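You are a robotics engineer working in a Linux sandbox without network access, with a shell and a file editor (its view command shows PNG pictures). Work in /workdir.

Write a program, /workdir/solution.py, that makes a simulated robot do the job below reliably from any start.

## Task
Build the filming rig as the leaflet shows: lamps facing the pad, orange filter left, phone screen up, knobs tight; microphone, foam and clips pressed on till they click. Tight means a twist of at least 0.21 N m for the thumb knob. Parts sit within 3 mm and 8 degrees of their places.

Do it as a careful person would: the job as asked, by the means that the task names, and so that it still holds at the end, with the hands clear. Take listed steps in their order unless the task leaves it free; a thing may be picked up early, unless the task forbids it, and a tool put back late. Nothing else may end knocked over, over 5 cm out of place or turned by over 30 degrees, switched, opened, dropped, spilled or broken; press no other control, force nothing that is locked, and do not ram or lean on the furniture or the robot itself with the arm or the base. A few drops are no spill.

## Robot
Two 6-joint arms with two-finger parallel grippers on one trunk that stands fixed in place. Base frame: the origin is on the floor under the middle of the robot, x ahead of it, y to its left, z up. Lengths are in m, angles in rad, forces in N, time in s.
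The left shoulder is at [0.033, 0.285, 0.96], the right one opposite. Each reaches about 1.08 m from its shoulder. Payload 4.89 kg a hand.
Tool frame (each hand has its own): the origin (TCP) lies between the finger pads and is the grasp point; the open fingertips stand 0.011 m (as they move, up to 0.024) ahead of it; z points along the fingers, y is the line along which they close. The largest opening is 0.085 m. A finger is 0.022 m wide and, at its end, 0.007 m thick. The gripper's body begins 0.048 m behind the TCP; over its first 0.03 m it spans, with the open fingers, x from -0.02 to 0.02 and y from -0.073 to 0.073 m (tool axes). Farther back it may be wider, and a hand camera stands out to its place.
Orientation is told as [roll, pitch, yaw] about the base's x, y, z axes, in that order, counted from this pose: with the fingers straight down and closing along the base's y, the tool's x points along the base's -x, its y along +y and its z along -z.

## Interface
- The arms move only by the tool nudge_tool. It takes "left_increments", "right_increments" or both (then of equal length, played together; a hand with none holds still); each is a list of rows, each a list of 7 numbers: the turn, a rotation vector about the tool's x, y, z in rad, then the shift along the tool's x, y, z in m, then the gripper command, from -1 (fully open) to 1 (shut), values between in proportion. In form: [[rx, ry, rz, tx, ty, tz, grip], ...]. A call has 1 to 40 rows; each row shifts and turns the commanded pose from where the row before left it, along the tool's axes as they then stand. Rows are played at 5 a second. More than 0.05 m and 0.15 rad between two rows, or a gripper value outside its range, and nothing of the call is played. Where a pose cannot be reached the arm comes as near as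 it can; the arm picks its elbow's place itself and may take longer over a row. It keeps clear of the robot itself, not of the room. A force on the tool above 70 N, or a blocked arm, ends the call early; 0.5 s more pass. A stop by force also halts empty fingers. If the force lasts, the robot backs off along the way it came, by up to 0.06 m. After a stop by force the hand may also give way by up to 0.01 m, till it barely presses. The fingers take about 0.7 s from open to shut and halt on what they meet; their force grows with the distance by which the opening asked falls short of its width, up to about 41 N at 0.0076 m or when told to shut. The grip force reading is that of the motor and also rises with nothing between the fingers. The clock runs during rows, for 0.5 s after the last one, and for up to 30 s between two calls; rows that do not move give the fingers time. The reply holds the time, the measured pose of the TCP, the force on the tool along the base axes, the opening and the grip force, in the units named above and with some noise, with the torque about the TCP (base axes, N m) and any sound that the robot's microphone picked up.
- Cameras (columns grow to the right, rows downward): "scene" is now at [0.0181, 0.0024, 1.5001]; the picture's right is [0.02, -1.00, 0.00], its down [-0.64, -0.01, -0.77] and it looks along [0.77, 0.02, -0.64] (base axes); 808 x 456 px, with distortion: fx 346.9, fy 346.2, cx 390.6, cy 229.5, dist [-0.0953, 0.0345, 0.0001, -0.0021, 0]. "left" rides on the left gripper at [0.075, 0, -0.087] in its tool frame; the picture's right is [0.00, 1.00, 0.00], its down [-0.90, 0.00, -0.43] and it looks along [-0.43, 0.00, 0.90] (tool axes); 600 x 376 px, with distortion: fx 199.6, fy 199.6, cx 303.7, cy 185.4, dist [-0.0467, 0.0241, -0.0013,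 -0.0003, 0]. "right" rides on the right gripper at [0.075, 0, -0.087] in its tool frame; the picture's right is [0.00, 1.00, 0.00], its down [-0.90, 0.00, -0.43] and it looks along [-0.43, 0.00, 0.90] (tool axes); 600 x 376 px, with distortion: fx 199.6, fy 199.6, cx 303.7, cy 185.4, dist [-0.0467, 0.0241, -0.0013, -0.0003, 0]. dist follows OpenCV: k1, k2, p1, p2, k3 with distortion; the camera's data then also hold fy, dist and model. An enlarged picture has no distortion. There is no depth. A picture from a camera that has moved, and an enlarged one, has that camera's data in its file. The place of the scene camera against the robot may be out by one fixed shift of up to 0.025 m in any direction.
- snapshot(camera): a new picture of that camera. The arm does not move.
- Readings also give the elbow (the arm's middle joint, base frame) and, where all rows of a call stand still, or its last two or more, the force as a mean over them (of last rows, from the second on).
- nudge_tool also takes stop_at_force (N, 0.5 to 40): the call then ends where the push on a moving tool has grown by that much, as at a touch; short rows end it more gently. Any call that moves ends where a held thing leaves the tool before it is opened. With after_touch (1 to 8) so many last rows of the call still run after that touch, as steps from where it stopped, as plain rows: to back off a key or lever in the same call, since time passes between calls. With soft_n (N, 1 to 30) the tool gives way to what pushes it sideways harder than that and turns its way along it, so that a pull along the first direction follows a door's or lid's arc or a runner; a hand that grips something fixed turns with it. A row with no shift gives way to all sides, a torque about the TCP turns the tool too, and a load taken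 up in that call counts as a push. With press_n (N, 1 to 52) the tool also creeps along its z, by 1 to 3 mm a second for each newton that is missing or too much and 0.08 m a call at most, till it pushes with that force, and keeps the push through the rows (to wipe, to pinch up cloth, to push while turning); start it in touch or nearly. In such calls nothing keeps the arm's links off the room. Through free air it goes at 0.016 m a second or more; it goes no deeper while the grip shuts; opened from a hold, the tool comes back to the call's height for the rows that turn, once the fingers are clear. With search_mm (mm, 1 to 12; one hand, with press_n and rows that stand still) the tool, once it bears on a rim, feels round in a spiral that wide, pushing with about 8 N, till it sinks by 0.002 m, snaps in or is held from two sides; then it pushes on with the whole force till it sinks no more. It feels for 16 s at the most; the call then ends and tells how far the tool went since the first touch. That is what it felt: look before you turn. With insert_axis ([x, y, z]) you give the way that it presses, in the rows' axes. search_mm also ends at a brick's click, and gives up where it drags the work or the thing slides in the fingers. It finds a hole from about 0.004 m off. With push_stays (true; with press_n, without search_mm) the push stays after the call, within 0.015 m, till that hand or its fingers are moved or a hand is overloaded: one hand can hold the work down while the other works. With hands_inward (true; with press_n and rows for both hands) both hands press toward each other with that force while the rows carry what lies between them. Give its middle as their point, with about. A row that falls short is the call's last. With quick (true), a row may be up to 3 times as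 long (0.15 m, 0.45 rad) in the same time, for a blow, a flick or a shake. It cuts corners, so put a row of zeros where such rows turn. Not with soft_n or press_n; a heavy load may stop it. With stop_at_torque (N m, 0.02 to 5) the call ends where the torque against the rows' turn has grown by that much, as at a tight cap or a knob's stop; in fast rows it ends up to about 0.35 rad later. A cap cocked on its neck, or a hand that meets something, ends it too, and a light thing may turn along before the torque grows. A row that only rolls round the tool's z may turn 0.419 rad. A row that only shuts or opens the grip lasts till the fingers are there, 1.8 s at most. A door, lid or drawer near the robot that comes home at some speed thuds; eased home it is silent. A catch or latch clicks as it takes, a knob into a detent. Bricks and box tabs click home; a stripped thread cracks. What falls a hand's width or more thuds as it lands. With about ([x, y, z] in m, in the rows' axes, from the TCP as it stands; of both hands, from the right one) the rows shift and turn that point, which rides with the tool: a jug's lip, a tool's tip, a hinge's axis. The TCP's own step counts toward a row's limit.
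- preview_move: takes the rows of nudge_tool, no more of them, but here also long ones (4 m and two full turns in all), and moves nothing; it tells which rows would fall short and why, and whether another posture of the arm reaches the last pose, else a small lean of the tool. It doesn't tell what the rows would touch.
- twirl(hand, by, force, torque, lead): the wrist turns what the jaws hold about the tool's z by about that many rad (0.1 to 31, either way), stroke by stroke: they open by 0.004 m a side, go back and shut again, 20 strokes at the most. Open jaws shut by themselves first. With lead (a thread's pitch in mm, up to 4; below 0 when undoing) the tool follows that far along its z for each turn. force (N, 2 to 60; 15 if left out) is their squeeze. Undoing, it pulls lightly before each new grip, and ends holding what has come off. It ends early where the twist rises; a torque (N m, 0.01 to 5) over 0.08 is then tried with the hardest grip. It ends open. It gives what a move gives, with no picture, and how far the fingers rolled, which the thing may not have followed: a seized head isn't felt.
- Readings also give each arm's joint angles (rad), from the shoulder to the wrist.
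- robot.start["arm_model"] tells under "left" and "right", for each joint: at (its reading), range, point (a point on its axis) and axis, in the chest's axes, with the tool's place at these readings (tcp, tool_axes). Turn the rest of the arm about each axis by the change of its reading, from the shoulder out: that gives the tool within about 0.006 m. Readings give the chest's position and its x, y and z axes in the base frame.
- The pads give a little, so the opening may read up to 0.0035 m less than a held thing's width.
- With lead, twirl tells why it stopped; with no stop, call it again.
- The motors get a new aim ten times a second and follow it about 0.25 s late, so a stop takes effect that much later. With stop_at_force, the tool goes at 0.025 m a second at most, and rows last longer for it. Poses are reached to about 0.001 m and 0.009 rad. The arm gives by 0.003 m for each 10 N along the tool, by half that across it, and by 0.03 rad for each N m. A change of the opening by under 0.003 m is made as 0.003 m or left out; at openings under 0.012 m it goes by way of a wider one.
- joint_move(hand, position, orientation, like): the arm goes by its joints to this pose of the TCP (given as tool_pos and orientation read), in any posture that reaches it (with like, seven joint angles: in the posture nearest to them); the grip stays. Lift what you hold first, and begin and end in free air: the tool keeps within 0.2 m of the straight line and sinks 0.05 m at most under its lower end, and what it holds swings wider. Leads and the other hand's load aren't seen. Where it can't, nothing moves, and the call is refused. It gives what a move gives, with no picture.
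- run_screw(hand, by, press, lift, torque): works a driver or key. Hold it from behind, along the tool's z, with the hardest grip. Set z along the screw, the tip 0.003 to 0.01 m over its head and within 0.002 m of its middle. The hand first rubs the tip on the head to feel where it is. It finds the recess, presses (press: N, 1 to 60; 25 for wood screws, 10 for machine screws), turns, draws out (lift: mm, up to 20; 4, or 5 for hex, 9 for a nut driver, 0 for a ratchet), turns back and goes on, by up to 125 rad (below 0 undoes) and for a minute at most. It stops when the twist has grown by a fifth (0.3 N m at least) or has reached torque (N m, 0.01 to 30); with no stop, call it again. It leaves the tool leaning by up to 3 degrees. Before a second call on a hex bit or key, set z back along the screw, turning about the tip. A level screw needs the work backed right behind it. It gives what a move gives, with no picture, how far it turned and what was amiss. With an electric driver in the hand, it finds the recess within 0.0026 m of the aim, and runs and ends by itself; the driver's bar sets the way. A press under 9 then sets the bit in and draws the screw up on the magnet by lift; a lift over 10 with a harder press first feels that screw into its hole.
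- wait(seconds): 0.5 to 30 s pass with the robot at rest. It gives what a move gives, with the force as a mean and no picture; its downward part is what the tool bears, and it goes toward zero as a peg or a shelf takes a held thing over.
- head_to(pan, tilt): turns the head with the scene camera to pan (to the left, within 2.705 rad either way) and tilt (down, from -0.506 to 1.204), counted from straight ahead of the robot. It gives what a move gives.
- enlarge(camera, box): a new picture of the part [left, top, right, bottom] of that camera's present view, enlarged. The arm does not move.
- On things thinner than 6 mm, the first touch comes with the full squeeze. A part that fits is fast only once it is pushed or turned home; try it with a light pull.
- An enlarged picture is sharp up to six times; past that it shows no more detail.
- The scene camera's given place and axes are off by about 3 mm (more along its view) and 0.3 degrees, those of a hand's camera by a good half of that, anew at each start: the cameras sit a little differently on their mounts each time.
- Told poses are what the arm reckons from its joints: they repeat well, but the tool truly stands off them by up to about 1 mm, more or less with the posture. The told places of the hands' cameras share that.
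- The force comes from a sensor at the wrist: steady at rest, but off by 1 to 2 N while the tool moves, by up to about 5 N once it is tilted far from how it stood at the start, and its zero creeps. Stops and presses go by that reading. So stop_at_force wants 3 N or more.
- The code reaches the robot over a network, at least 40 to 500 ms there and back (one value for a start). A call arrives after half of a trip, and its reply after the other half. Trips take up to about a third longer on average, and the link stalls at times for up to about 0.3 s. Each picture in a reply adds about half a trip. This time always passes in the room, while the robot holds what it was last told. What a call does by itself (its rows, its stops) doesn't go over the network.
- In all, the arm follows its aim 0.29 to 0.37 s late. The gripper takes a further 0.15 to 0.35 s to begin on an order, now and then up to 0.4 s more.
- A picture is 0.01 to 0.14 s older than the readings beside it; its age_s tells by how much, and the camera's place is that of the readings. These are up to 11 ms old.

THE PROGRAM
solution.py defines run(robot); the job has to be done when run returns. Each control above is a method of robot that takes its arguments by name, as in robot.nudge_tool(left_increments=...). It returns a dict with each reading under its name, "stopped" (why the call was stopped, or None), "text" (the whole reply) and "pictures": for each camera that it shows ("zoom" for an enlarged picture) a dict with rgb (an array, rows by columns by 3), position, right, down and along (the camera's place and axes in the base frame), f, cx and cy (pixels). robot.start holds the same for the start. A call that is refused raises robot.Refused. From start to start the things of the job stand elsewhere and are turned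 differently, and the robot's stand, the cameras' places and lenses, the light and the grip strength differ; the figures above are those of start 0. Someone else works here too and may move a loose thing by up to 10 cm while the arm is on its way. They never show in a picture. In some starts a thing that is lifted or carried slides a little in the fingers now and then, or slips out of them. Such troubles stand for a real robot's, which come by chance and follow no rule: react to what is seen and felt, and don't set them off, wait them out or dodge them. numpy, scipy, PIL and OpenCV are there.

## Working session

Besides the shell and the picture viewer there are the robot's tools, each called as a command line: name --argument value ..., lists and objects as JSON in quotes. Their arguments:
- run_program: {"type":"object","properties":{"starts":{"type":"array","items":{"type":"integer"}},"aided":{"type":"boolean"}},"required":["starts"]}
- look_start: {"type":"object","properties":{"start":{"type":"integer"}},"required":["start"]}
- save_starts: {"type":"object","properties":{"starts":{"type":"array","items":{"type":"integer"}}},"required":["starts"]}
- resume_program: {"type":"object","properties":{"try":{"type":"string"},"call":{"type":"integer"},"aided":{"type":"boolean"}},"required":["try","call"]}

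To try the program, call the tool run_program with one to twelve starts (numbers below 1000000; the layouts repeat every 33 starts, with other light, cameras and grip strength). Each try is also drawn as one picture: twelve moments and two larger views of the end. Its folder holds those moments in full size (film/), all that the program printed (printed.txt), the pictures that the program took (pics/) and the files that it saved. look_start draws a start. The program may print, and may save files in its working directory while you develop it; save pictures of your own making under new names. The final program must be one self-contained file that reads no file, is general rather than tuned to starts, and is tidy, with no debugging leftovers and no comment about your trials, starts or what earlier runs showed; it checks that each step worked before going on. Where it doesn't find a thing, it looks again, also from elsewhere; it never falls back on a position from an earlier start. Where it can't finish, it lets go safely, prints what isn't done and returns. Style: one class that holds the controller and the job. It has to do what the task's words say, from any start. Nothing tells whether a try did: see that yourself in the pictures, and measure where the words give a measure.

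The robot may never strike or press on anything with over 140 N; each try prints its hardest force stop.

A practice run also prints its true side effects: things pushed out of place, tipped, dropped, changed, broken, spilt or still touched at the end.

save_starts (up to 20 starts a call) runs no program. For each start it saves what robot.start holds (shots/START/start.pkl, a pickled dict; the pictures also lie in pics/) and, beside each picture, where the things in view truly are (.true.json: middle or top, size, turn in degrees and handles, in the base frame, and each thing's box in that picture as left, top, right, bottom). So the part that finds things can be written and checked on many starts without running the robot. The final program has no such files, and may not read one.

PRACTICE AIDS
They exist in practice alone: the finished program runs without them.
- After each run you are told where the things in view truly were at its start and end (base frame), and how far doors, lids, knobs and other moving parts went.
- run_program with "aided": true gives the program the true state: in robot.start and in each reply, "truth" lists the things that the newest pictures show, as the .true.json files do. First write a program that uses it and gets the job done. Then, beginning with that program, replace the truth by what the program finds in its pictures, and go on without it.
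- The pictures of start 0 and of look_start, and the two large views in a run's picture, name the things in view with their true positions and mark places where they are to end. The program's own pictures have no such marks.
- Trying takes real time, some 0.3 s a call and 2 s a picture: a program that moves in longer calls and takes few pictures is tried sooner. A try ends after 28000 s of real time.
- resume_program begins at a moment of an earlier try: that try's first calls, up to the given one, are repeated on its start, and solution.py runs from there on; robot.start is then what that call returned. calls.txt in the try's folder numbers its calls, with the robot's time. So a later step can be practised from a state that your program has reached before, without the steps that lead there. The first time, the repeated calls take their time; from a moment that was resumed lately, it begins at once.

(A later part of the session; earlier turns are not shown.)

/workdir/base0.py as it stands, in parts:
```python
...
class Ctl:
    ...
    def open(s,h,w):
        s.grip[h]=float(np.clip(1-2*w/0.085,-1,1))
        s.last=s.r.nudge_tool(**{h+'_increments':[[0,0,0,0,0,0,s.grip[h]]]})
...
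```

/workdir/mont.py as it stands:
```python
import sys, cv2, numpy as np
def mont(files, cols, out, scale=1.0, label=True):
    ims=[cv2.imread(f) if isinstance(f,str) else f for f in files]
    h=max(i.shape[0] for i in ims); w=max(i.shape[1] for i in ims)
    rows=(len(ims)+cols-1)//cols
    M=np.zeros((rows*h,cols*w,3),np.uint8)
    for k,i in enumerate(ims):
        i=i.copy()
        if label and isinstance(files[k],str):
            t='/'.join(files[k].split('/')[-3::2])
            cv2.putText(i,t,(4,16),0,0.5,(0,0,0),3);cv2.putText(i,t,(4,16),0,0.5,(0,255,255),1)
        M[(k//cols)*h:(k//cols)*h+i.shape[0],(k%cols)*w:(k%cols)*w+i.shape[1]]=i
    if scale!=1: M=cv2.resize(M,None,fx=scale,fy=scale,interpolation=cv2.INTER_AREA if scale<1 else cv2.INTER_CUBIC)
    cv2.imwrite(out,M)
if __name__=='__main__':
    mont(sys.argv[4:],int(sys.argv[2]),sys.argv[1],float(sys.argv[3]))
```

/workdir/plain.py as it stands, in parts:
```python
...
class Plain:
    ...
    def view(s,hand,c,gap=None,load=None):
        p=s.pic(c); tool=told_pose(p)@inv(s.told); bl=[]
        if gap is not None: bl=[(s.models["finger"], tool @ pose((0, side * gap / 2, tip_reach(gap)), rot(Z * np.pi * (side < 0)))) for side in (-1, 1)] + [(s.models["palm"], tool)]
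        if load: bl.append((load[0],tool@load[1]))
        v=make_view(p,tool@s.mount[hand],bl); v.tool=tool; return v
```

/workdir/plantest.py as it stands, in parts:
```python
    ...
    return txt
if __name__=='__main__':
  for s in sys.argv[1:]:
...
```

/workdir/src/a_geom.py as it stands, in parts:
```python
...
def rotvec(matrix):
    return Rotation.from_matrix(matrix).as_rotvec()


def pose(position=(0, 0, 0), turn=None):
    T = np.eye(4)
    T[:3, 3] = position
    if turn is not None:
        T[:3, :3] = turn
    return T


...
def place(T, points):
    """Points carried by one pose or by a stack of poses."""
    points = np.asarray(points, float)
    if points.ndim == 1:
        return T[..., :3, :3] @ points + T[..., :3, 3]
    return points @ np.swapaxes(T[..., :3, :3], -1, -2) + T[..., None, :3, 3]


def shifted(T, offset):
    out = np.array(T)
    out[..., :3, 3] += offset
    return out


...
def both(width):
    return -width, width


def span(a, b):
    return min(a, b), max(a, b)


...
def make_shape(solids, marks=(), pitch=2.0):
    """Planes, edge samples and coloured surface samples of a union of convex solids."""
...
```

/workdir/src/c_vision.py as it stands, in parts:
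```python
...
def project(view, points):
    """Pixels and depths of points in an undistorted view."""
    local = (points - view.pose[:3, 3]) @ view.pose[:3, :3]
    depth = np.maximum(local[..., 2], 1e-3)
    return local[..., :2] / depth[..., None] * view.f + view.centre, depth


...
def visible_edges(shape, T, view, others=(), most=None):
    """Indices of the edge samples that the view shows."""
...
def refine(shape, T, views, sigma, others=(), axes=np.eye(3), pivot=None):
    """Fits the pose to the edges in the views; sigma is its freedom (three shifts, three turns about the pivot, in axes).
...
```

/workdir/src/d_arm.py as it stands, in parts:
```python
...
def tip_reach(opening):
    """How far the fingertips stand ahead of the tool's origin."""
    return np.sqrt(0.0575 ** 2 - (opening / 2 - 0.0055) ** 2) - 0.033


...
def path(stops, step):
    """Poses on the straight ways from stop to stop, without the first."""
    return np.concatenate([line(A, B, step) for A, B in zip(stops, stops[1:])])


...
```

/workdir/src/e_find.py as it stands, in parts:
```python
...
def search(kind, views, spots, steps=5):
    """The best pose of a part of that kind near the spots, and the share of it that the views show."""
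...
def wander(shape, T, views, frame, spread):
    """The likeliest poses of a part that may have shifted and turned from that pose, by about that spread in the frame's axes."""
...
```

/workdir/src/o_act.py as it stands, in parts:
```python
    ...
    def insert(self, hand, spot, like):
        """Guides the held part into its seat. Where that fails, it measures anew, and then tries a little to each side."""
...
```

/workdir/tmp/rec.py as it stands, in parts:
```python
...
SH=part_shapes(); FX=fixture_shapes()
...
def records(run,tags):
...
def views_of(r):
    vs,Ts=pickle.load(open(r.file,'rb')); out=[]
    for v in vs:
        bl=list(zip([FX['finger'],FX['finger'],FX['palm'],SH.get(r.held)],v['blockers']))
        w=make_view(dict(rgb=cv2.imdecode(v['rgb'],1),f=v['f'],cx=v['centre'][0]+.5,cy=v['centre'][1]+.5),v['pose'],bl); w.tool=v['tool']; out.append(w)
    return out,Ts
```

```bash
cd /workdir; cat lg.sh; W=210 ./lg.sh 037_start166 775 960 | grep -v -e told -e settle | cut -c1-210 | head -170
```

```text
#!/bin/bash
# lg.sh RUN [from] [to]: main lines of a log (plays only when stopped / heard)
f=$(ls logs/$1*.log | head -1)
awk -v a=${2:-0} -v b=${3:-99999} '$1+0>=a && $1+0<=b || $1+0==0' $f | grep -v "   settle\|HEARD" | awk '!/   play/ || /stopped=|heard=/' | cut -c1-${W:-210}
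   0     0 ==== checkpoint base real 27 cpu 10 MB 187
 777  1919 pick clip left gap 85.0 support 0.99 d [ 0.2  0.1 -0.2] r [0.  0.1 0. ]
 783  1931 hold [1. 1.] d [-0.7  0.  -0. ] r [ 0.1  0.5 -0.1] open 70.8 1 
 787  1940   peek spread 0.48
 787  1940 host bridge 2 support 0.98 d [-0.42  0.48  0.22] r [-0.01 -0.02  0.13] lean [-0.14 -0.03]
 789  1942 hold [0.93 0.77 0.76 0.65 0.93 0.71 0.73] d [-0.1 -0.   1.3] r [0.1 7.6 0.1] open 70.8 4 SLID
 791  1949 hold [0.94 0.94] d [ 0.2 -0.  -0.2] r [-0.   0.3  0.1] open 70.8 2 
 793  1955    play left 17 {'stop_at_force': 4} miss [ 0.2 -0.2  2.4] [ 0.1 -0.2  0.2] F [-0.2 -1.4  0.3] open 70.8 stopped=stopped in row 17 (left hand): FORCE
 793  1955 PUT off [ 0.3 -0.1 -0.6] r [ 0.1 -0.2  0.2] F [-1.1 -1.5  3.3]
 795  1958 TROUBLE it has to be gripped anew 
 795  1958 ==== checkpoint clip real 1161 cpu 142 MB 368
 799  1965 inspect clip support 0.98 of [0.98 0.98] [0.9 0.9] d [1.2 0.1 0.6] r [-0.2  0.2  0. ] at [723. 265. 757.] up [ 0. -0.  1.] low 748.0
 799  1965 PLAN left clip 0.96 left True tilt [14.95 14.97] w 71.00
 802  1970 pick clip left gap 85.0 support 0.98 d [-0.1  0.2 -0.2] r [0. 0. 0.]
 809  1984 hold [0.99 0.99] d [-0.2 -0.1 -0.1] r [0.  0.1 0. ] open 70.8 1 
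 813  1993   peek spread 0.48
 813  1993 host bridge 2 support 0.97 d [-0.25 -0.31 -0.11] r [ 0.01 -0.03 -0.  ] lean [-0.17 -0.04]
 815  1995 hold [0.96 0.82 0.83 0.73 0.96 0.86 0.68] d [0.1 0.1 1.1] r [-0.1  7.9 -0.1] open 70.8 4 SLID
 817  2002 hold [0.93 0.93] d [ 0.1  0.  -0.2] r [-0.   0.1  0. ] open 70.8 2 
 819  2007    play left 17 {'stop_at_force': 4} miss [0.1 0.  3.1] [ 0.1  0.1 -0.1] F [-0.1 -1.3  0.5] open 70.8 stopped=stopped in row 16 (left hand): FORCE
 819  2007 PUT off [0.1 0.1 0.2] r [ 0.1  0.1 -0.1] F [-0.1 -1.3  0.5]
 821  2011 TROUBLE it has to be gripped anew 
 821  2011 ==== checkpoint clip real 1187 cpu 146 MB 368
 825  2018 inspect clip support 1.00 of [1. 1.] [0.98 0.98] d [ 1.9  0.2 -0.5] r [-0.2 -0.1  0. ] at [724. 265. 757.] up [ 0. -0.  1.] low 747.6
 825  2018 PLAN left clip 0.97 left True tilt [14.97 14.97] w 71.00
 828  2023 pick clip left gap 85.0 support 0.90 d [ 0.1 -0.3 -0.2] r [ 0. -0. -0.]
 833  2034 hold [0.95 0.95] d [ 0.1 -0.   0.3] r [-0.  -0.   0.1] open 70.8 1 
 837  2042   peek spread 0.48
 837  2042 host bridge 2 support 0.95 d [0.09 0.02 0.17] r [ 0.   -0.01  0.06] lean [-0.18 -0.04]
 839  2044 hold [0.91 0.83 0.82 0.77 0.68 0.91 0.66] d [-5.9  0.   4. ] r [ -0.3 -19.4  -0.3] open 70.8 4 SLID
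 843  2050   peek spread 0.50
 843  2050 host bridge 2 support 0.96 d [0.02 0.13 0.19] r [ 0.01  0.01 -0.02] lean [-0.17 -0.04]
 845  2053 hold [0.98 0.98] d [ 0.3 -0.  -0.5] r [-0.  -0.7  0. ] open 70.8 4 
 847  2060    play left 23 {'stop_at_force': 6} miss [-0.3  0.4  5.8] [ 0.1 -0.   0.1] F [-0.8 -1.7  1.3] open 70.8 stopped=stopped in row 21 (left hand): FORCE
 847  2060 IN short -2.2 off [ 0.4  0.3 -2.2] r [-0.  -0.1  0.1] F [-0.8 -1.7  1.3]
 849  2065    play left 19 {'stop_at_force': 24} miss [ 0.4  0.5 15.9] [0.  0.1 0.1] F [-1.8 -1.3  3.7] open 70.8 stopped=stopped in row 16 (left hand): FORCE
 849  2065 PUSHED 24 [-1.8 -1.3  3.7]
 852  2070    play left 10 {'stop_at_force': 6} miss [ 0.4 -0.4  6.3] [-0.1 -0.2  0. ] F [-1.5 -1.5  0.7] open 70.8 stopped=stopped in row 7 (left hand): FORCE
 852  2070 CLIP ASIDE 2.20 0
 853  2074    play left 19 {'stop_at_force': 24} miss [ 1.2 -0.2 16.1] [-0.2  0.2  0.1] F [-3.5 -0.7  3.7] open 70.8 stopped=stopped in row 16 (left hand): FORCE
 853  2074 PUSHED 24 [-3.5 -0.7  3.7]
 856  2079    play left 10 {'stop_at_force': 6} miss [ 1.6 -1.1  5.7] [-0.2  0.1  0.1] F [-2.2 -1.8  0.5] open 70.8 stopped=stopped in row 7 (left hand): FORCE
 856  2079 CLIP ASIDE -2.20 0
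 857  2083    play left 19 {'stop_at_force': 24} miss [ 1.9 -0.9 16.6] [-0.2  0.3 -0. ] F [-4.3 -1.6  2.1] open 71.2 stopped=stopped in row 16 (left hand): FORCE
 857  2083 PUSHED 24 [-4.3 -1.6  2.1]
 860  2089    play left 10 {'stop_at_force': 6} miss [ 2.2 -1.5  6.1] [ 0.   0.2 -0.1] F [-3.1 -1.4  0.4] open 71.2 stopped=stopped in row 7 (left hand): FORCE
 860  2089 CLIP ASIDE 4.40 0
 861  2093    play left 19 {'stop_at_force': 24} miss [ 3.  -1.2 16.3] [-0.2  0.6 -0. ] F [-5.4 -1.5  2.5] open 71.2 stopped=stopped in row 16 (left hand): FORCE
 861  2093 PUSHED 24 [-5.4 -1.5  2.5]
 864  2098    play left 10 {'stop_at_force': 6} miss [ 3.3 -2.4  6.1] [-0.2 -0.  -0. ] F [-5.9 -1.3  0.2] open 71.2 stopped=stopped in row 5 (left hand): FORCE
 864  2098 CLIP ASIDE -4.40 0
 865  2102    play left 19 {'stop_at_force': 24} miss [ 3.1 -2.4 16.2] [ 0.   0.4 -0. ] F [-5.7 -1.4  2.2] open 71.2 stopped=stopped in row 17 (left hand): FORCE
 865  2102 PUSHED 24 [-5.7 -1.4  2.2]
 868  2108    play left 10 {'stop_at_force': 6} miss [ 3.2 -2.5  5.9] [ 0.   0.3 -0.1] F [-5.1 -1.   0.1] open 71.2 stopped=stopped in row 6 (left hand): FORCE
 868  2108 CLIP ASIDE 0 0
 869  2111    play left 19 {'stop_at_force': 24} miss [ 3.4 -2.5 16.4] [-0.1  0.4 -0. ] F [-6.6 -0.9  3.2] open 71.2 stopped=stopped in row 16 (left hand): FORCE
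 869  2111 PUSHED 24 [-6.6 -0.9  3.2]
 872  2118 TROUBLE the fingers can't get at it 
 872  2118 ==== checkpoint clip real 1259 cpu 151 MB 368
 904  2185 rig [0.84 0.84] d [-0.1  0.3 -0.3] r [ 0.1  0.1 -0.4]
 908  2223 base 0.84 d [-0.4  0.2  0.1] r [0.  0.  0.1] at [860.  10. 761.] up [0. 0. 1.] low 740.7
 908  2223 RESULT pad 2 0.92 [-0.13  0.31  1.06] 0.2 deg
 908  2223 RESULT microphone 2 1.00 [ 0.02 -0.49  0.  ] 0.0 deg
 908  2223 RESULT foam 2 1.00 [-0.04 -0.07  0.01] 0.0 deg
 908  2223 RESULT left lamp 2 0.85 [0.13 0.31 1.2 ] 0.1 deg
 908  2223 RESULT right lamp 2 0.92 [ 0.27 -0.36  0.58] 0.5 deg
 908  2223 RESULT left battery 2 0.88 [ 0.03  0.7  -0.4 ] 0.1 deg
 908  2223 RESULT right battery 2 1.00 [-0.03  0.72 -0.15] 0.2 deg
 908  2223 RESULT orange filter 2 0.98 [ 0.07  0.3  -0.34] 0.3 deg
 908  2223 RESULT blue filter 2 0.97 [-0.42  0.02  0.03] 0.1 deg
 908  2223 RESULT left upright 2 0.95 [-0.06  0.25  0.  ] 0.4 deg
 908  2223 RESULT right upright 2 0.99 [-0.13  0.09 -0.  ] 0.1 deg
 908  2223 RESULT bridge 2 0.91 [-0.07 -0.57 -0.12] 0.6 deg
 908  2223 RESULT left knob 2 0.92 [0.02 0.22 0.  ] 0.1 deg
 908  2223 RESULT right knob 2 0.98 [-1.99  0.15  0.  ] 0.2 deg
 908  2223 RESULT phone 2 0.97 [ 0.72 -0.63 -0.  ] 0.2 deg
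 908  2223 RESULT right clip 2 0.89 [0.01 0.26 0.05] 0.3 deg
 908  2223   recheck clip 0.63 0.51 d [ 2.5 -4.1 -0. ] r [ 0.1  0.1 -0.7]
 912  2232 inspect clip support 0.99 of [0.74 0.99 0.97 0.88] [0.57 0.92 0.9  0.81] d [-4.1 -5.9  3.8] r [-3.7 -0.3 -0.3] at [890.  41. 913.] up [-0.06  0.    1.  ] low 903.7
 912  2232 PLAN left clip 1.13 left True tilt [33.51 29.72] w 71.00
 915  2237 pick clip left gap 85.0 support 1.00 d [-0.   0.1 -0.1] r [-0. -0. -0.]
 921  2249 hold [0.92 0.92] d [0.2 0.1 0.4] r [-0.1 -0.2  0.1] open 70.8 1 
 925  2255   peek spread 0.45
 925  2255 host bridge 2 support 0.99 d [ 0.27 -0.03 -0.97] r [-0.02 -0.07  0.04] lean [ 0.09 -0.25]
 927  2258 hold [0.94 0.94] d [-0.1 -0.  -0. ] r [-0.  -0.9  0.1] open 70.8 4 
 931  2268    play left 23 {'stop_at_force': 6} miss [ 0.3 -0.2  9.9] [-0.2  0.2  0. ] F [-0.7 -0.9  1.2] open 70.8 stopped=stopped in row 18 (left hand): FORCE
 931  2268 IN short 1.9 off [-0.2 -0.2  1.9] r [0.2 0.2 0. ] F [-0.7 -0.9  1.2]
 933  2273    play left 19 {'stop_at_force': 24} miss [ 0.7 -0.4 15.3] [-0.9  0.1 -0. ] F [-3.  -1.3  2.9] open 70.8 stopped=stopped in row 19 (left hand): FORCE heard=snap
 933  2273 PUSHED 24 [-3.  -1.3  2.9]
 937  2278 RESULT left clip 1 1.00 [0.46 0.02 0.28] 0.1 deg
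 937  2278 ==== checkpoint end real 1359 cpu 194 MB 442
 941  2286 base 0.88 d [ 0.6 -0.1  0.1] r [-0.   0.   0.1] at [860.  10. 761.] up [0. 0. 1.] low 740.7
 941  2286 RESULT pad 2 0.95 [-0.27  0.49 -0.55] 0.2 deg
 941  2286 RESULT microphone 2 0.00 [0. 0. 0.] 0.0 deg
 949  2318 RESULT microphone 3 1.00 [ 0.71 -0.02 -0.  ] 0.1 deg
 949  2318 RESULT foam 2 1.00 [-0.4  -0.08 -0.04] 0.0 deg
 949  2318 RESULT left lamp 2 0.86 [0.99 0.69 0.77] 0.3 deg
 949  2318 RESULT right lamp 2 0.93 [ 0.83 -0.24 -0.27] 0.7 deg
 949  2318 RESULT left battery 2 0.89 [ 0.25  0.19 -0.06] 0.1 deg
 949  2318 RESULT right battery 2 0.99 [-0.08  0.45  0.44] 0.1 deg
 949  2318 RESULT orange filter 2 0.98 [-0.03 -0.05 -0.22] 0.4 deg
 949  2318 RESULT blue filter 2 0.98 [-0.44 -0.19  0.72] 0.1 deg
 949  2318 RESULT left upright 2 0.97 [ 0.35 -0.06 -0.  ] 0.3 deg
 949  2318 RESULT right upright 2 0.97 [ 0.51 -0.17  0.  ] 0.2 deg
 949  2318 RESULT bridge 2 0.93 [ 0.97 -0.29 -1.86] 0.4 deg
 949  2318 RESULT left knob 2 0.92 [1.35 0.43 0.  ] 0.2 deg
 949  2318 RESULT right knob 2 1.00 [-2.18  0.17  0.  ] 0.2 deg
 949  2318 RESULT phone 2 0.87 [ 0.69 -0.07  1.06] 0.4 deg
 949  2318 RESULT left clip 2 0.79 [-0.4   0.21  2.05] 0.4 deg
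 949  2318 RESULT right clip 2 0.99 [-0.36  0.24  2.4 ] 0.5 deg
 951  2327 ==== checkpoint end real 1377 cpu 199 MB 442
```

```bash
cd /workdir; export OMP_NUM_THREADS=1 PYTHONPATH=.:$PYTHONPATH; ls runs/037_start166/ov | grep -E '^08[0-4].*jpg|^07[89].*jpg' | tr '\n' ' '; cd runs/037_start166/ov; python /workdir/mont.py /workdir/tmp/m.png 3 0.8 0783_hold0.jpg 0789_hold0.jpg 0791_hold0.jpg 0809_hold0.jpg 0815_hold0.jpg 0817_hold0.jpg 0833_hold0.jpg 0839_hold0.jpg 0845_hold0.jpg
```

```text
0783_hold0.jpg 0787_host0.jpg 0787_host1.jpg 0789_hold0.jpg 0791_hold0.jpg 0799_inspect0.jpg 0799_inspect1.jpg 0802_pick0.jpg 0809_hold0.jpg 0813_host0.jpg 0813_host1.jpg 0815_hold0.jpg 0817_hold0.jpg 0825_inspect0.jpg 0825_inspect1.jpg 0828_pick0.jpg 0833_hold0.jpg 0837_host0.jpg 0837_host1.jpg 0839_hold0.jpg 0843_host0.jpg 0843_host1.jpg 0845_hold0.jpg 
```

View /workdir/tmp/m.png

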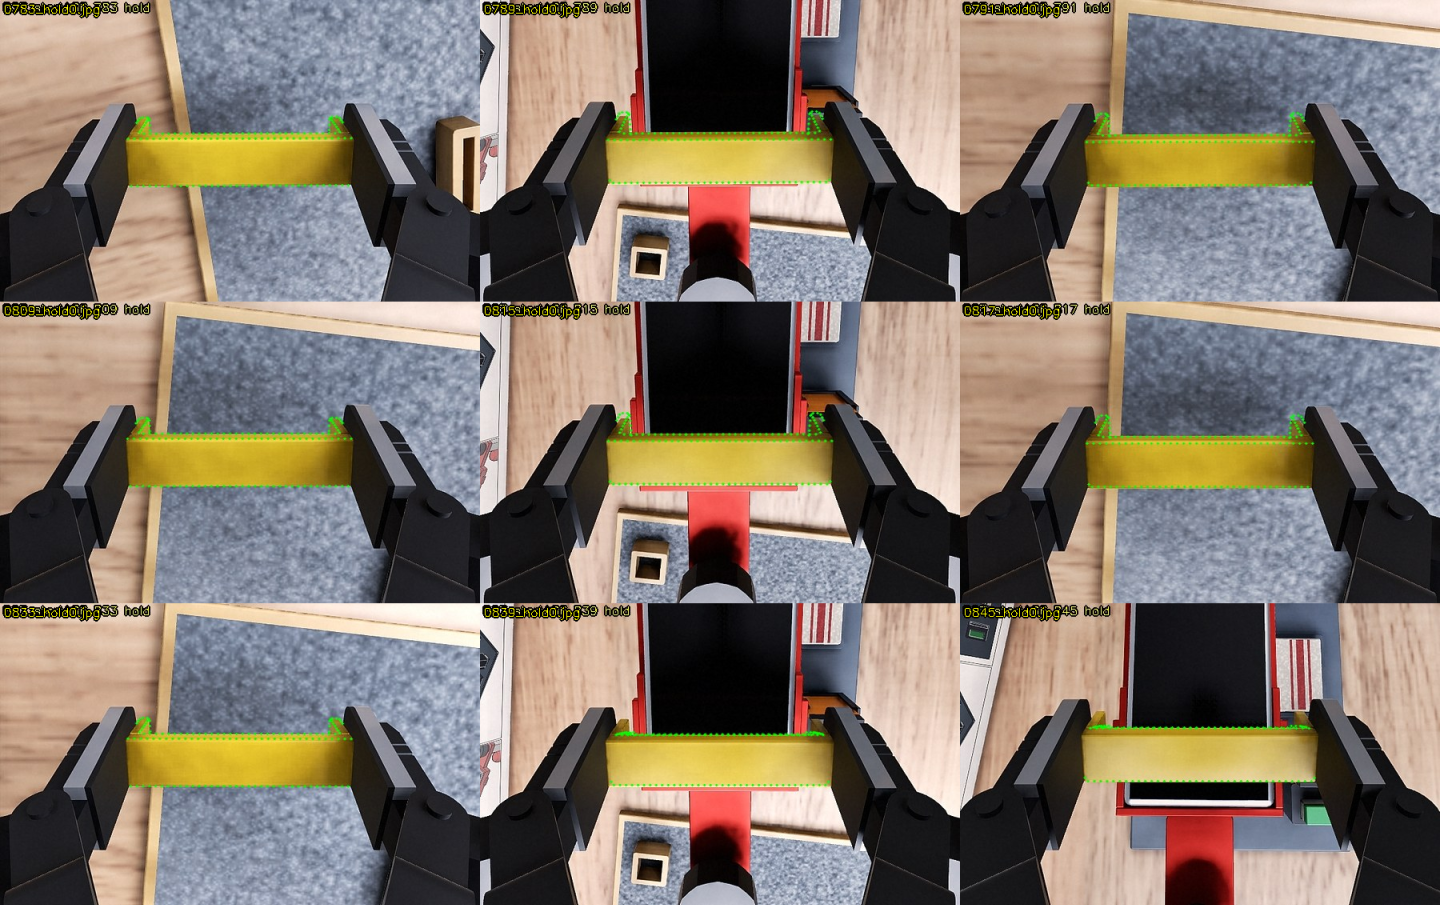

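```bash
cd /workdir; cat tmp/rec.py; cat > tmp/t7.py <<'EOF'
import glob,re,sys,collections
R=collections.defaultdict(list); N=collections.Counter()
for f in sorted(glob.glob('logs/03[0-9]_*.log')):
    kind=None
    for l in open(f):
        m=re.search(r' pick (.*?) (left|right) gap',l)
        if m: kind=m[1].split()[-1]
        m=re.search(r'^ *(\d+) +\d+ hold \[(.*?)\] d \[(.*?)\] r \[(.*?)\] open (\S+) (\d+) (SLID)?',l)
        if m:
            N[kind]+=1
            if m[7]:
                s=m[2].split(); R[kind].append('%s@%s %s>%s d%s r%s n%s'%(f[5:8]+f[14:-4],m[1],s[1],s[0],','.join(m[3].split()),','.join(m[4].split()),m[6]))
for k in R:
    print(k,N[k],len(R[k]))
    if k in sys.argv: print('\n'.join('   '+x for x in R[k]))
EOF
python tmp/t7.py clip
```

```text
"""recorded overlay views with their kinds"""
import sys; sys.path.insert(0,'/workdir')
from dev import *
import re
SH=part_shapes(); FX=fixture_shapes()
def kind_of(s):
    for k in sorted(SH,key=len,reverse=True):
        if k in s: return k
def records(run,tags):
    out=[]; held=None; hand=None
    for l in open(f'/workdir/logs/{run}.log'):
        m=re.match(r'\s*(\d+)\s+\d+ +(\w+) (.*)',l)
        if not m: continue
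        n,tag,rest=int(m[1]),m[2],m[3]
        if tag=='PLAN': held=kind_of(rest[:16])
        if tag=='play': hand=rest.split()[0]
        t={'RESULT':'result'}.get(tag,tag)
        if t in tags:
            f=f'/workdir/runs/{run}/ov/{n:04d}_{t}.pkl'
            k='base' if t=='base' else held if t=='hold' else kind_of(rest[:16])
            if os.path.exists(f): out.append(Record(n=n,tag=t,kind=k,held=held,file=f,hand=hand,line=rest,run=run))
    return out
def views_of(r):
    vs,Ts=pickle.load(open(r.file,'rb')); out=[]
    for v in vs:
        bl=list(zip([FX['finger'],FX['finger'],FX['palm'],SH.get(r.held)],v['blockers']))
        w=make_view(dict(rgb=cv2.imdecode(v['rgb'],1),f=v['f'],cx=v['centre'][0]+.5,cy=v['centre'][1]+.5),v['pose'],bl); w.tool=v['tool']; out.append(w)
    return out,Ts
microphone 84 10
knob 153 5
phone 86 5
clip 195 47
   030123@771 0.75>0.96 d0.3,0.1,1.4 r-0.2,2.3,0.1 n1
   030125@847 0.82>0.94 d-5.6,-0.1,4.3 r-0.,-17.1,-0.1 n1
   030125@853 0.74>1. d3.3,0.,-4.9 r-0.1,-1.2,-0.1 n4
   030130@777 0.79>0.91 d-2.1,-0.3,4.2 r1.9,-1.7,0. n1
   030131@883 0.78>0.9 d-0.4,-0.6,-1.6 r2.5,-4.,-0.2 n1
   030131@889 0.8>0.99 d2.8,0.7,-1.8 r-3.5,4.5,-0.1 n4
   030135@748 0.88>0.97 d-2.3,0.,2.8 r-0.5,0.2,0.5 n1
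   030135@780 0.75>0.94 d-0.4,0.1,1.3 r0.1,2.1,-0.1 n1
   030139@742 0.75>0.91 d0.1,0.,0.2 r0.,0.6,0. n1
   031133@768 0.72>0.83 d-1.7,0.4,3.3 r-1.7,0.5,0.1 n1
   031133@774 0.73>0.85 d1.,0.1,0.2 r-0.3,8.7,-0.2 n4
   031133@776 0.88>0.97 d-1.8,0.2,0.6 r-0.7,-8.7,-0.5 n2
   031133@834 0.88>0.96 d-0.7,-0.1,1. r0.1,4.4,0.2 n4
   031138@668 0.72>0.92 d-1.7,0.,0.1 r-0.1,4.,-0.1 n1
   031138@674 0.77>1. d0.7,-0.,-0.6 r-0.1,-2.7,0. n4
   031140@723 0.81>0.95 d1.,0.,1.9 r-0.3,2.9,-0.1 n1
   031141@686 0.73>0.84 d4.5,0.,-4.8 r0.1,7.3,0.1 n4
   031141@743 0.85>0.92 d-5.3,0.,5.8 r-0.1,-3.7,0. n3
   031141@780 0.73>0.97 d0.2,0.1,-0. r-0.1,4.6,-0.1 n4
   031144@753 0.83>0.94 d-1.9,0.,1.6 r0.5,-13.4,0.1 n1
   033145@735 0.54>0.96 d2.9,-0.,-2.6 r1.4,8.7,-0.4 n1
   033151@681 0.88>0.98 d-2.,0.,-1.1 r-0.5,-17.8,-0.1 n1
   033152@651 0.78>0.98 d-2.6,-0.1,0.7 r1.,3.3,0.2 n1
   033152@687 0.68>0.83 d-0.8,0.1,0.3 r0.,1.6,-0.1 n4
   033153@937 0.73>0.89 d-0.1,-0.,-0.5 r-0.2,1.9,0.2 n1
   033154@653 0.76>0.99 d-0.5,0.,0.8 r-0.5,2.,0.2 n1
   033155@770 0.8>0.98 d-1.3,0.,1.3 r0.,11.5,0.1 n4
   033155@799 0.73>0.97 d0.8,-0.1,-0.5 r-0.5,2.8,-0.1 n1
   036159@796 0.67>0.85 d-2.3,-0.4,5. r2.6,-0.6,0.1 n1
   036160@756 0.82>0.94 d-0.7,0.,1. r-0.1,3.3,0.1 n1
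   036161@698 0.75>0.92 d-0.7,0.1,1. r-0.4,3.5,0.5 n1
   036161@735 0.73>0.85 d4.1,0.,-5.2 r0.5,5.9,0.1 n1
   036161@741 0.88>1. d-5.2,0.1,5.4 r-0.2,-8.6,-0.2 n4
   036169@665 0.74>0.92 d-0.8,0.,0.5 r-0.1,3.2,0.1 n1
   036176@664 0.73>0.91 d-0.5,-0.,0.5 r0.2,2.4,-0.1 n1
   037165@746 0.78>0.9 d1.1,-0.,0.1 r0.1,-7.7,-0. n2
   037166@789 0.77>0.93 d-0.1,-0.,1.3 r0.1,7.6,0.1 n4
   037166@815 0.82>0.96 d0.1,0.1,1.1 r-0.1,7.9,-0.1 n4
   037166@839 0.83>0.91 d-5.9,0.,4. r-0.3,-19.4,-0.3 n4
   037167@693 0.78>0.93 d0.3,-0.1,0.2 r0.4,6.2,0.2 n1
   037168@735 0.57>1. d0.5,0.,1.1 r0.1,-0.2,-0. n4
   037171@681 0.74>0.98 d-0.8,0.1,0.1 r-0.4,3.,0.2 n1
   037171@720 0.72>0.97 d-0.7,0.,0.7 r-0.4,2.2,-0.1 n1
   037173@761 0.75>0.96 d-0.6,0.1,0.7 r-0.6,2.2,0. n1
   037174@688 0.74>0.91 d-0.9,-0.1,0.5 r0.4,2.6,0. n1
   037174@694 0.83>0.94 d0.6,0.2,-0.6 r-0.2,0.9,-0. n4
   037174@723 0.8>0.93 d0.,-0.1,0.2 r-0.5,4.,-0.1 n1
lamp 172 13
foam 93 16
battery 192 7
bridge 87 4
upright 161 8
filter 157 5
pad 86 2
```

```bash
cd /workdir; export OMP_NUM_THREADS=1 PYTHONPATH=.:$PYTHONPATH; cat > tmp/hs.py <<'EOF'
import sys; sys.path.insert(0,'/workdir/tmp')
from rec import *
def before(r,T,shape):
    m=re.search(r'd \[(.*?)\] r \[(.*?)\]',r.line); d,w=[np.array(x.split(),float) for x in m.groups()]
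    R=rot(-np.radians(w))@T[:3,:3]
    return pose(place(T,shape.middle)-d*MM-R@shape.middle,R)
def get(run,n):
    r=next(r for r in records(run,['hold']) if r.n==n)
    vs,Ts=views_of(r); sh=SH[r.kind]
    return r,vs[0],sh,before(r,Ts[0],sh),Ts[0]
def tile(view,sh,Ts,scale=2.5,size=(640,300),at=None):
    c=project(view,place(Ts[0],sh.middle if at is None else at))[0]
    M=np.array([[scale,0,size[0]/2-scale*c[0]],[0,scale,size[1]/2-scale*c[1]]])
    im=cv2.warpAffine(np.ascontiguousarray(view.rgb[...,::-1]),M,size,flags=cv2.INTER_CUBIC)
    for T,col in zip(Ts,((255,0,0),(0,0,255),(0,200,0))):
        for p in project(view,place(T,sh.edge[visible_edges(sh,T,view)]))[0]:
            u,v=M@[p[0],p[1],1]; cv2.circle(im,(int(u*8),int(v*8)),10,col,-1,cv2.LINE_AA,3)
    return im
if __name__=='__main__':
    ims=[]
    for a in sys.argv[1:]:
        run,n=a.split('@'); r,v,sh,A,B=get(run[:3]+'_start'+run[3:],int(n))
        im=tile(v,sh,[A,B],3.2,(640,330),np.array([0,0.018,0.012])*(1 if A[1,1]>0 else [1,-1,1])); cv2.putText(im,a,(3,14),0,.5,(0,0,0),2); ims.append(im)
    cv2.imwrite('/workdir/tmp/m.png',np.vstack([np.hstack(ims[k:k+2]) for k in range(0,len(ims),2)]))
EOF
python tmp/hs.py 037171@681 036176@664 037174@688 037167@693 037166@783 037166@789
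```

```text
(no output)
```

View /workdir/tmp/m.png

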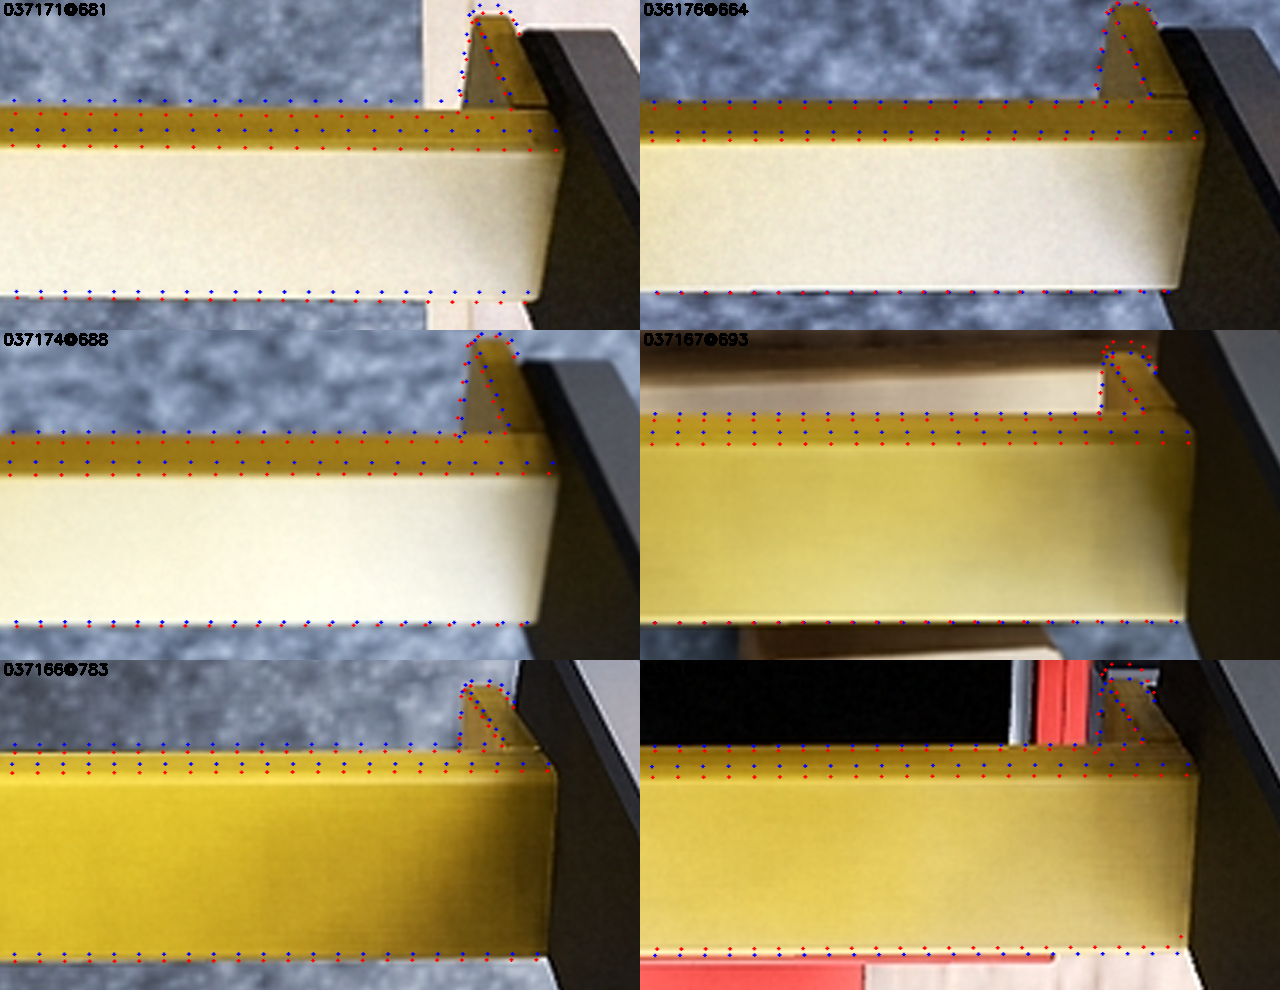

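```bash
cd /workdir; export OMP_NUM_THREADS=1 PYTHONPATH=.:$PYTHONPATH; python tmp/t7.py microphone knob phone lamp foam battery bridge upright filter pad
cat > tmp/hc.py <<'EOF'
import sys; sys.path.insert(0,'/workdir/tmp')
from hs import *
import glob
def measure(shape,hold,view,gap):
    newest=[view]; pads=(tip_reach(gap)-0.006)*Z
    fitted=lambda T,views,sigma: refine(shape,T,views,sigma,pivot=place(inv(T),pads))
    steady=fitted(hold,newest,[0.0012,0.0005,0.0012,0.012,0.02,0.012])[0]
    T,support=steady,fitted(steady,newest,[1e-4]*3+[1e-3]*3)[1]; s0=support
    for spread,enough in (([0.004,0,0.004,0.03,0.1,0],0.9),([0.012,0.001,0.012,0.15,0.5,0.15],0.6)):
        if support<enough:
            fits=[fitted(g,newest,[0.0015,0.0005,0.0015,0.03,0.04,0.02]) for g in (T,shifted(T,spread[2]*Z),*wander(shape,hold,newest,pose(pads),spread))]
            T,support=max([(T,support+min(0.1,0.4*(1-support)))]+fits,key=lambda f:f[1])
    return T,s0,support,T is not steady
def clip(r,rl):
    return make_shape([box(both(8),both(35.5),(14.2,18),"yellow",r,bool(r))]+[box(both(8),span(32.3*s,35.5*s),(0,14.2),"yellow",rl,bool(rl)) for s in (-1,1)])
if __name__=='__main__':
    D=[]
    for f in sorted(glob.glob('logs/03[3-7]_*.log')):
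        for r in records(f[5:-4],['hold']):
            m=re.search(r'open (\S+) (\d+)',r.line)
            if r.kind=='clip' and m[2]=='1' and float(m[1])>60:
                vs,Ts=views_of(r); D.append((r,vs[0],before(r,Ts[0],SH['clip']),float(m[1])*MM))
    print(len(D))
    for p in ((0,0),(0.6,0),(1,0),(0.6,0.6),(1,1)):
        sh=clip(*p); O=[]
        for r,v,A,g in D:
            T,s0,s,slid=measure(sh,A,v,g)
            O.append(np.r_[s0,slid,1000*(place(T,sh.middle)-place(A,sh.middle)),np.degrees(rotvec(T[:3,:3]@A[:3,:3].T))])
        O=np.array(O); print(p,len(sh.edge),'mean',O.mean(0).round(2),'med',np.median(O,0).round(2),'\n      sd',O.std(0).round(2),'s0 pct',np.percentile(O[:,0],[0,10,25]).round(2))
        print('     ',[(D[k][0].run[-3:],D[k][0].n,O[k].round(1).tolist()) for k in np.flatnonzero(O[:,1])][:5] if p!=(0,0) else '')
EOF
python tmp/hc.py
```

```text
microphone 84 10
   030123@84 0.89>0.97 d1.2,0.1,-0.3 r-0.6,-0.,-0.1 n1
   030130@76 0.89>0.94 d0.3,-0.3,-0.7 r0.8,0.2,0.1 n1
   030131@89 0.88>0.94 d-1.6,0.,2.2 r0.,1.5,-0. n4
   030135@82 0.84>0.91 d1.5,0.,-0.1 r-0.6,0.4,0. n1
   030143@82 0.84>0.91 d2.3,0.1,-1.4 r0.3,0.1,-0. n1
   033149@86 0.83>0.93 d1.7,-0.3,-2.3 r0.,-0.3,0. n4
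   036176@82 0.88>0.96 d1.9,-0.2,-2.2 r0.2,-0.1,-0.1 n4
   037166@83 0.54>0.72 d4.1,0.3,15.3 r-0.4,-6.2,0.1 n1
   037166@89 0.84>0.94 d1.1,0.,2.8 r-0.2,5.3,-0.1 n4
   037173@77 0.86>0.97 d1.6,0.2,-1.5 r-0.7,-0.1,-0. n1
knob 153 5
   030123@585 0.8>1. d-1.3,-0.1,1.2 r-0.2,2.,0. n1
   031133@462 0.82>0.94 d0.3,0.,-0.3 r1.4,-0.6,-0.2 n1
   031144@514 0.86>1. d0.3,-0.,-1.3 r-0.,-1.6,0. n1
   033150@583 0.81>0.98 d-0.1,-0.1,-3.3 r-0.,2.3,-0. n4
   037166@443 0.89>0.97 d-2.2,-0.1,1.4 r2.,-2.,-0.1 n1
phone 86 5
   030123@700 0.49>0.94 d0.7,-0.1,3.9 r0.,0.1,0. n2
   030130@722 0.39>0.84 d3.,0.,6.2 r-0.4,-0.6,0.2 n2
   037166@734 0.67>0.99 d-2.8,0.4,7. r-0.1,0.4,-0.2 n2
   037174@644 0.86>0.94 d-0.1,0.2,-1.3 r-2.6,-1.,-0.5 n2
   037174@646 0.89>0.97 d1.,-0.3,1.8 r0.4,0.8,0.3 n2
clip 195 47
lamp 172 13
   030125@157 0.6>0.99 d0.8,0.2,0.7 r0.5,-3.,0.2 n4
   030131@170 0.64>0.98 d1.,0.,2.3 r0.1,-4.8,-0.1 n4
   031144@134 0.5>0.71 d1.9,0.,16.4 r-0.4,-8.3,-0.2 n1
   033149@156 0.66>1. d-0.5,-0.1,10.4 r0.3,0.1,0.2 n4
   033149@193 0.72>0.97 d0.3,0.,1. r0.1,-2.3,-0. n4
   033151@141 0.69>1. d-0.4,0.,1.6 r-0.1,-1.1,0.3 n4
   033151@175 0.61>0.97 d-2.5,0.5,3.9 r-1.5,-8.9,0. n4
   033155@220 0.78>0.97 d-3.3,-0.5,2.3 r0.7,0.,1.3 n4
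   033155@226 0.71>0.95 d0.7,-0.2,1.6 r0.6,4.6,0.9 n4
   037166@146 0.6>0.99 d-0.1,0.,10.4 r0.1,-4.4,-0.1 n1
   037166@153 0.67>0.99 d-0.6,-0.,2.5 r0.1,-1.2,0.1 n4
   037168@146 0.52>0.97 d0.7,-0.1,2.7 r0.1,-6.8,-0.1 n4
   037172@137 0.89>0.94 d1.9,-0.,2.1 r-0.2,5.9,0.2 n1
foam 93 16
   030130@120 0.76>0.94 d1.6,-0.,1.5 r0.2,-0.9,-0. n4
   030131@120 0.9>1. d0.1,0.1,0.4 r0.4,-3.,0. n1
   030131@126 0.62>0.89 d0.8,-0.1,-1.7 r-0.2,8.2,-0. n4
   030135@126 0.87>0.96 d-0.9,-0.,0.7 r-0.,3.6,0. n4
   030143@127 0.75>1. d2.,0.,-2.4 r0.6,-2.4,-0.1 n4
   031134@114 0.88>0.96 d-1.1,-0.,2.4 r-0.2,-2.5,0. n1
   031138@129 0.81>0.94 d0.6,-0.,-0.2 r0.7,5.9,0.1 n1
   031140@114 0.69>0.86 d-3.4,-0.1,2.8 r-0.9,18.7,0.1 n1
   031141@112 0.65>0.93 d2.,-0.,-4.6 r-0.2,-8.,-0. n1
   031141@118 0.89>0.95 d-1.6,-0.1,1.4 r-0.3,5.6,-0. n4
   031142@112 0.88>1. d-0.,-0.2,5.3 r-3.4,-3.5,-0.2 n1
   033150@135 0.89>0.93 d-2.5,-0.,2.5 r-0.2,7.2,-0. n4
   033151@110 0.87>0.98 d-1.8,-0.2,2.9 r-0.3,-0.5,-0. n1
   033152@108 0.78>0.92 d-1.3,-0.1,1.5 r0.5,0.8,0. n1
   037171@132 0.86>0.98 d-0.2,0.1,1. r0.3,-3.2,0. n1
   037171@138 0.79>0.88 d-0.2,0.1,0.3 r-0.5,0.6,0. n4
battery 192 7
   030130@241 0.58>1. d2.1,-0.4,2.1 r2.3,-0.7,-0.2 n2
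   030130@257 0.72>1. d1.2,0.2,4.5 r-0.3,-0.1,0.1 n1
   031137@222 0.7>1. d-0.2,-0.2,3.1 r-0.2,0.4,-0.1 n4
   031140@213 0.79>1. d0.3,0.6,0.4 r-1.5,0.,-0.2 n1
   033155@258 0.69>1. d0.4,-0.2,2.6 r0.2,-0.2,-0. n4
   037172@342 0.62>1. d0.8,0.4,2.8 r-1.4,7.8,-0.1 n10
   037172@392 0.89>0.97 d-1.5,-0.1,3.9 r-0.3,2.,0. n4
bridge 87 4
   030130@408 0.6>0.93 d0.1,0.,5.9 r1.3,-1.4,0.1 n2
   030139@391 0.82>0.92 d-0.2,0.2,0.8 r-1.8,-0.1,0.2 n2
   033154@396 0.68>0.95 d-0.2,0.3,4.4 r-2.1,-1.5,-0.1 n2
   037168@412 0.55>0.84 d0.9,-0.1,5.2 r-0.2,-0.1,0.1 n2
upright 161 8
   030139@364 0.77>0.92 d-0.9,0.,3.8 r-0.1,0.3,-0.1 n4
   031142@366 0.87>0.96 d-0.1,-0.,3.8 r-0.2,0.6,-0.2 n4
   031144@319 0.86>0.98 d-0.5,-0.1,2.9 r0.2,0.4,0.1 n4
   033149@342 0.8>0.94 d0.9,-0.1,2.9 r0.1,0.9,-0.1 n4
   033153@448 0.89>0.94 d-2.5,-0.2,3. r0.3,0.7,-0. n1
   037166@381 0.83>0.97 d0.1,-0.,2.9 r0.,-0.,0. n4
   037168@374 0.82>0.96 d-1.4,-0.,4.9 r-0.1,0.4,0. n4
   037174@357 0.86>0.99 d0.,0.,3.6 r-0.,0.2,-0.1 n4
filter 157 5
   031138@274 0.8>1. d-0.1,0.7,-0.9 r-2.,-0.8,-0.1 n1
   031138@300 0.74>0.99 d-0.7,0.8,-1. r-2.1,0.8,0.3 n1
   033152@251 0.87>0.99 d-1.3,0.6,-0.8 r-2.,0.6,-0.1 n1
   033155@325 0.76>1. d0.1,0.9,-0.2 r-2.1,-0.1,-0. n1
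   037168@311 0.68>1. d-0.2,0.1,6.2 r-0.1,-3.7,-0. n4
pad 86 2
   033150@56 0.77>0.99 d-0.3,0.,2.8 r-0.1,3.7,-0. n4
   033153@91 0.87>0.94 d-1.,-0.1,1.2 r0.,0.3,0.2 n2
54
(0, 0) 272 mean [ 0.87  0.3  -0.04  0.01  0.15  0.02  0.98  0.02] med [ 0.9   0.   -0.11  0.01  0.23 -0.07  0.09  0.03] 
      sd [0.12 0.46 1.05 0.1  1.25 0.46 1.96 0.13] s0 pct [0.55 0.73 0.75]
      
(0.6, 0) 850 mean [ 0.95  0.17  0.12  0.01 -0.24  0.06 -0.29  0.  ] med [ 0.97  0.    0.08 -0.   -0.21 -0.02 -0.33  0.01] 
      sd [0.08 0.37 0.73 0.09 0.71 0.46 1.97 0.11] s0 pct [0.64 0.88 0.96]
      [('145', 735, [0.6, 1.0, 3.4, -0.0, -3.8, 2.0, 5.4, -0.0]), ('145', 775, [0.9, 1.0, 2.2, -0.0, 0.0, 0.2, -2.8, 0.0]), ('149', 727, [0.8, 1.0, 0.3, -0.1, 1.1, -0.2, -4.3, 0.0]), ('153', 937, [0.9, 1.0, 0.1, -0.0, -1.2, -0.0, -5.0, 0.2]), ('155', 764, [0.8, 1.0, -0.9, 0.1, 0.8, -0.6, 8.9, -0.0])]
(1, 0) 860 mean [ 0.78  0.69  0.1  -0.   -0.39 -0.01 -2.27  0.  ] med [ 0.73  1.    0.   -0.   -0.39 -0.04 -2.25  0.02] 
      sd [0.14 0.46 0.76 0.1  0.79 0.46 2.61 0.16] s0 pct [0.57 0.66 0.67]
      [('145', 735, [0.6, 1.0, 3.0, -0.1, -3.6, 2.2, 3.3, 0.0]), ('145', 775, [0.6, 1.0, 2.4, -0.0, -0.9, -0.3, -6.3, 0.0]), ('149', 679, [0.7, 1.0, -0.6, 0.1, -0.4, 0.6, -4.5, -0.0]), ('149', 727, [0.8, 1.0, 0.0, -0.0, 1.3, -0.1, -5.6, 0.1]), ('150', 854, [0.7, 1.0, 1.0, 0.1, 0.0, 0.4, -2.4, 0.0])]
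(0.6, 0.6) 1243 mean [ 0.94  0.17  0.02  0.01  0.02  0.07 -0.37 -0.01] med [ 0.99  0.    0.11  0.01 -0.18  0.   -0.36 -0.  ] 
      sd [0.1  0.37 0.65 0.07 0.88 0.42 1.62 0.11] s0 pct [0.64 0.73 0.97]
      [('145', 735, [0.7, 1.0, -2.5, -0.1, 2.9, 1.8, -1.2, -0.3]), ('149', 706, [0.6, 1.0, -0.2, 0.0, 2.6, 0.0, 2.1, -0.0]), ('149', 727, [0.7, 1.0, 0.4, -0.1, 0.9, -0.0, -2.9, 0.2]), ('153', 937, [0.7, 1.0, 0.5, 0.0, -1.1, -0.1, -1.9, -0.0]), ('155', 764, [0.7, 1.0, -0.5, 0.1, 0.4, -0.7, 9.1, -0.1])]
(1, 1) 1332 mean [ 0.75  0.7   0.07 -0.01 -0.23 -0.   -1.62  0.03] med [ 0.67  1.    0.18  0.   -0.25 -0.07 -2.63  0.05] 
      sd [0.14 0.46 1.09 0.12 1.32 0.59 4.14 0.12] s0 pct [0.55 0.62 0.63]
      [('145', 735, [0.7, 1.0, -1.8, -0.3, 1.7, 2.6, -2.4, 0.2]), ('145', 775, [0.8, 1.0, 2.7, 0.0, -0.2, -0.2, -2.8, 0.1]), ('149', 679, [0.7, 1.0, -3.9, -0.2, 3.3, 0.6, -8.9, -0.1]), ('149', 706, [0.7, 1.0, 1.4, 0.0, 1.5, -0.0, -9.9, 0.0]), ('149', 727, [0.7, 1.0, 0.6, -0.1, 0.7, -0.1, -2.8, 0.1])]
```

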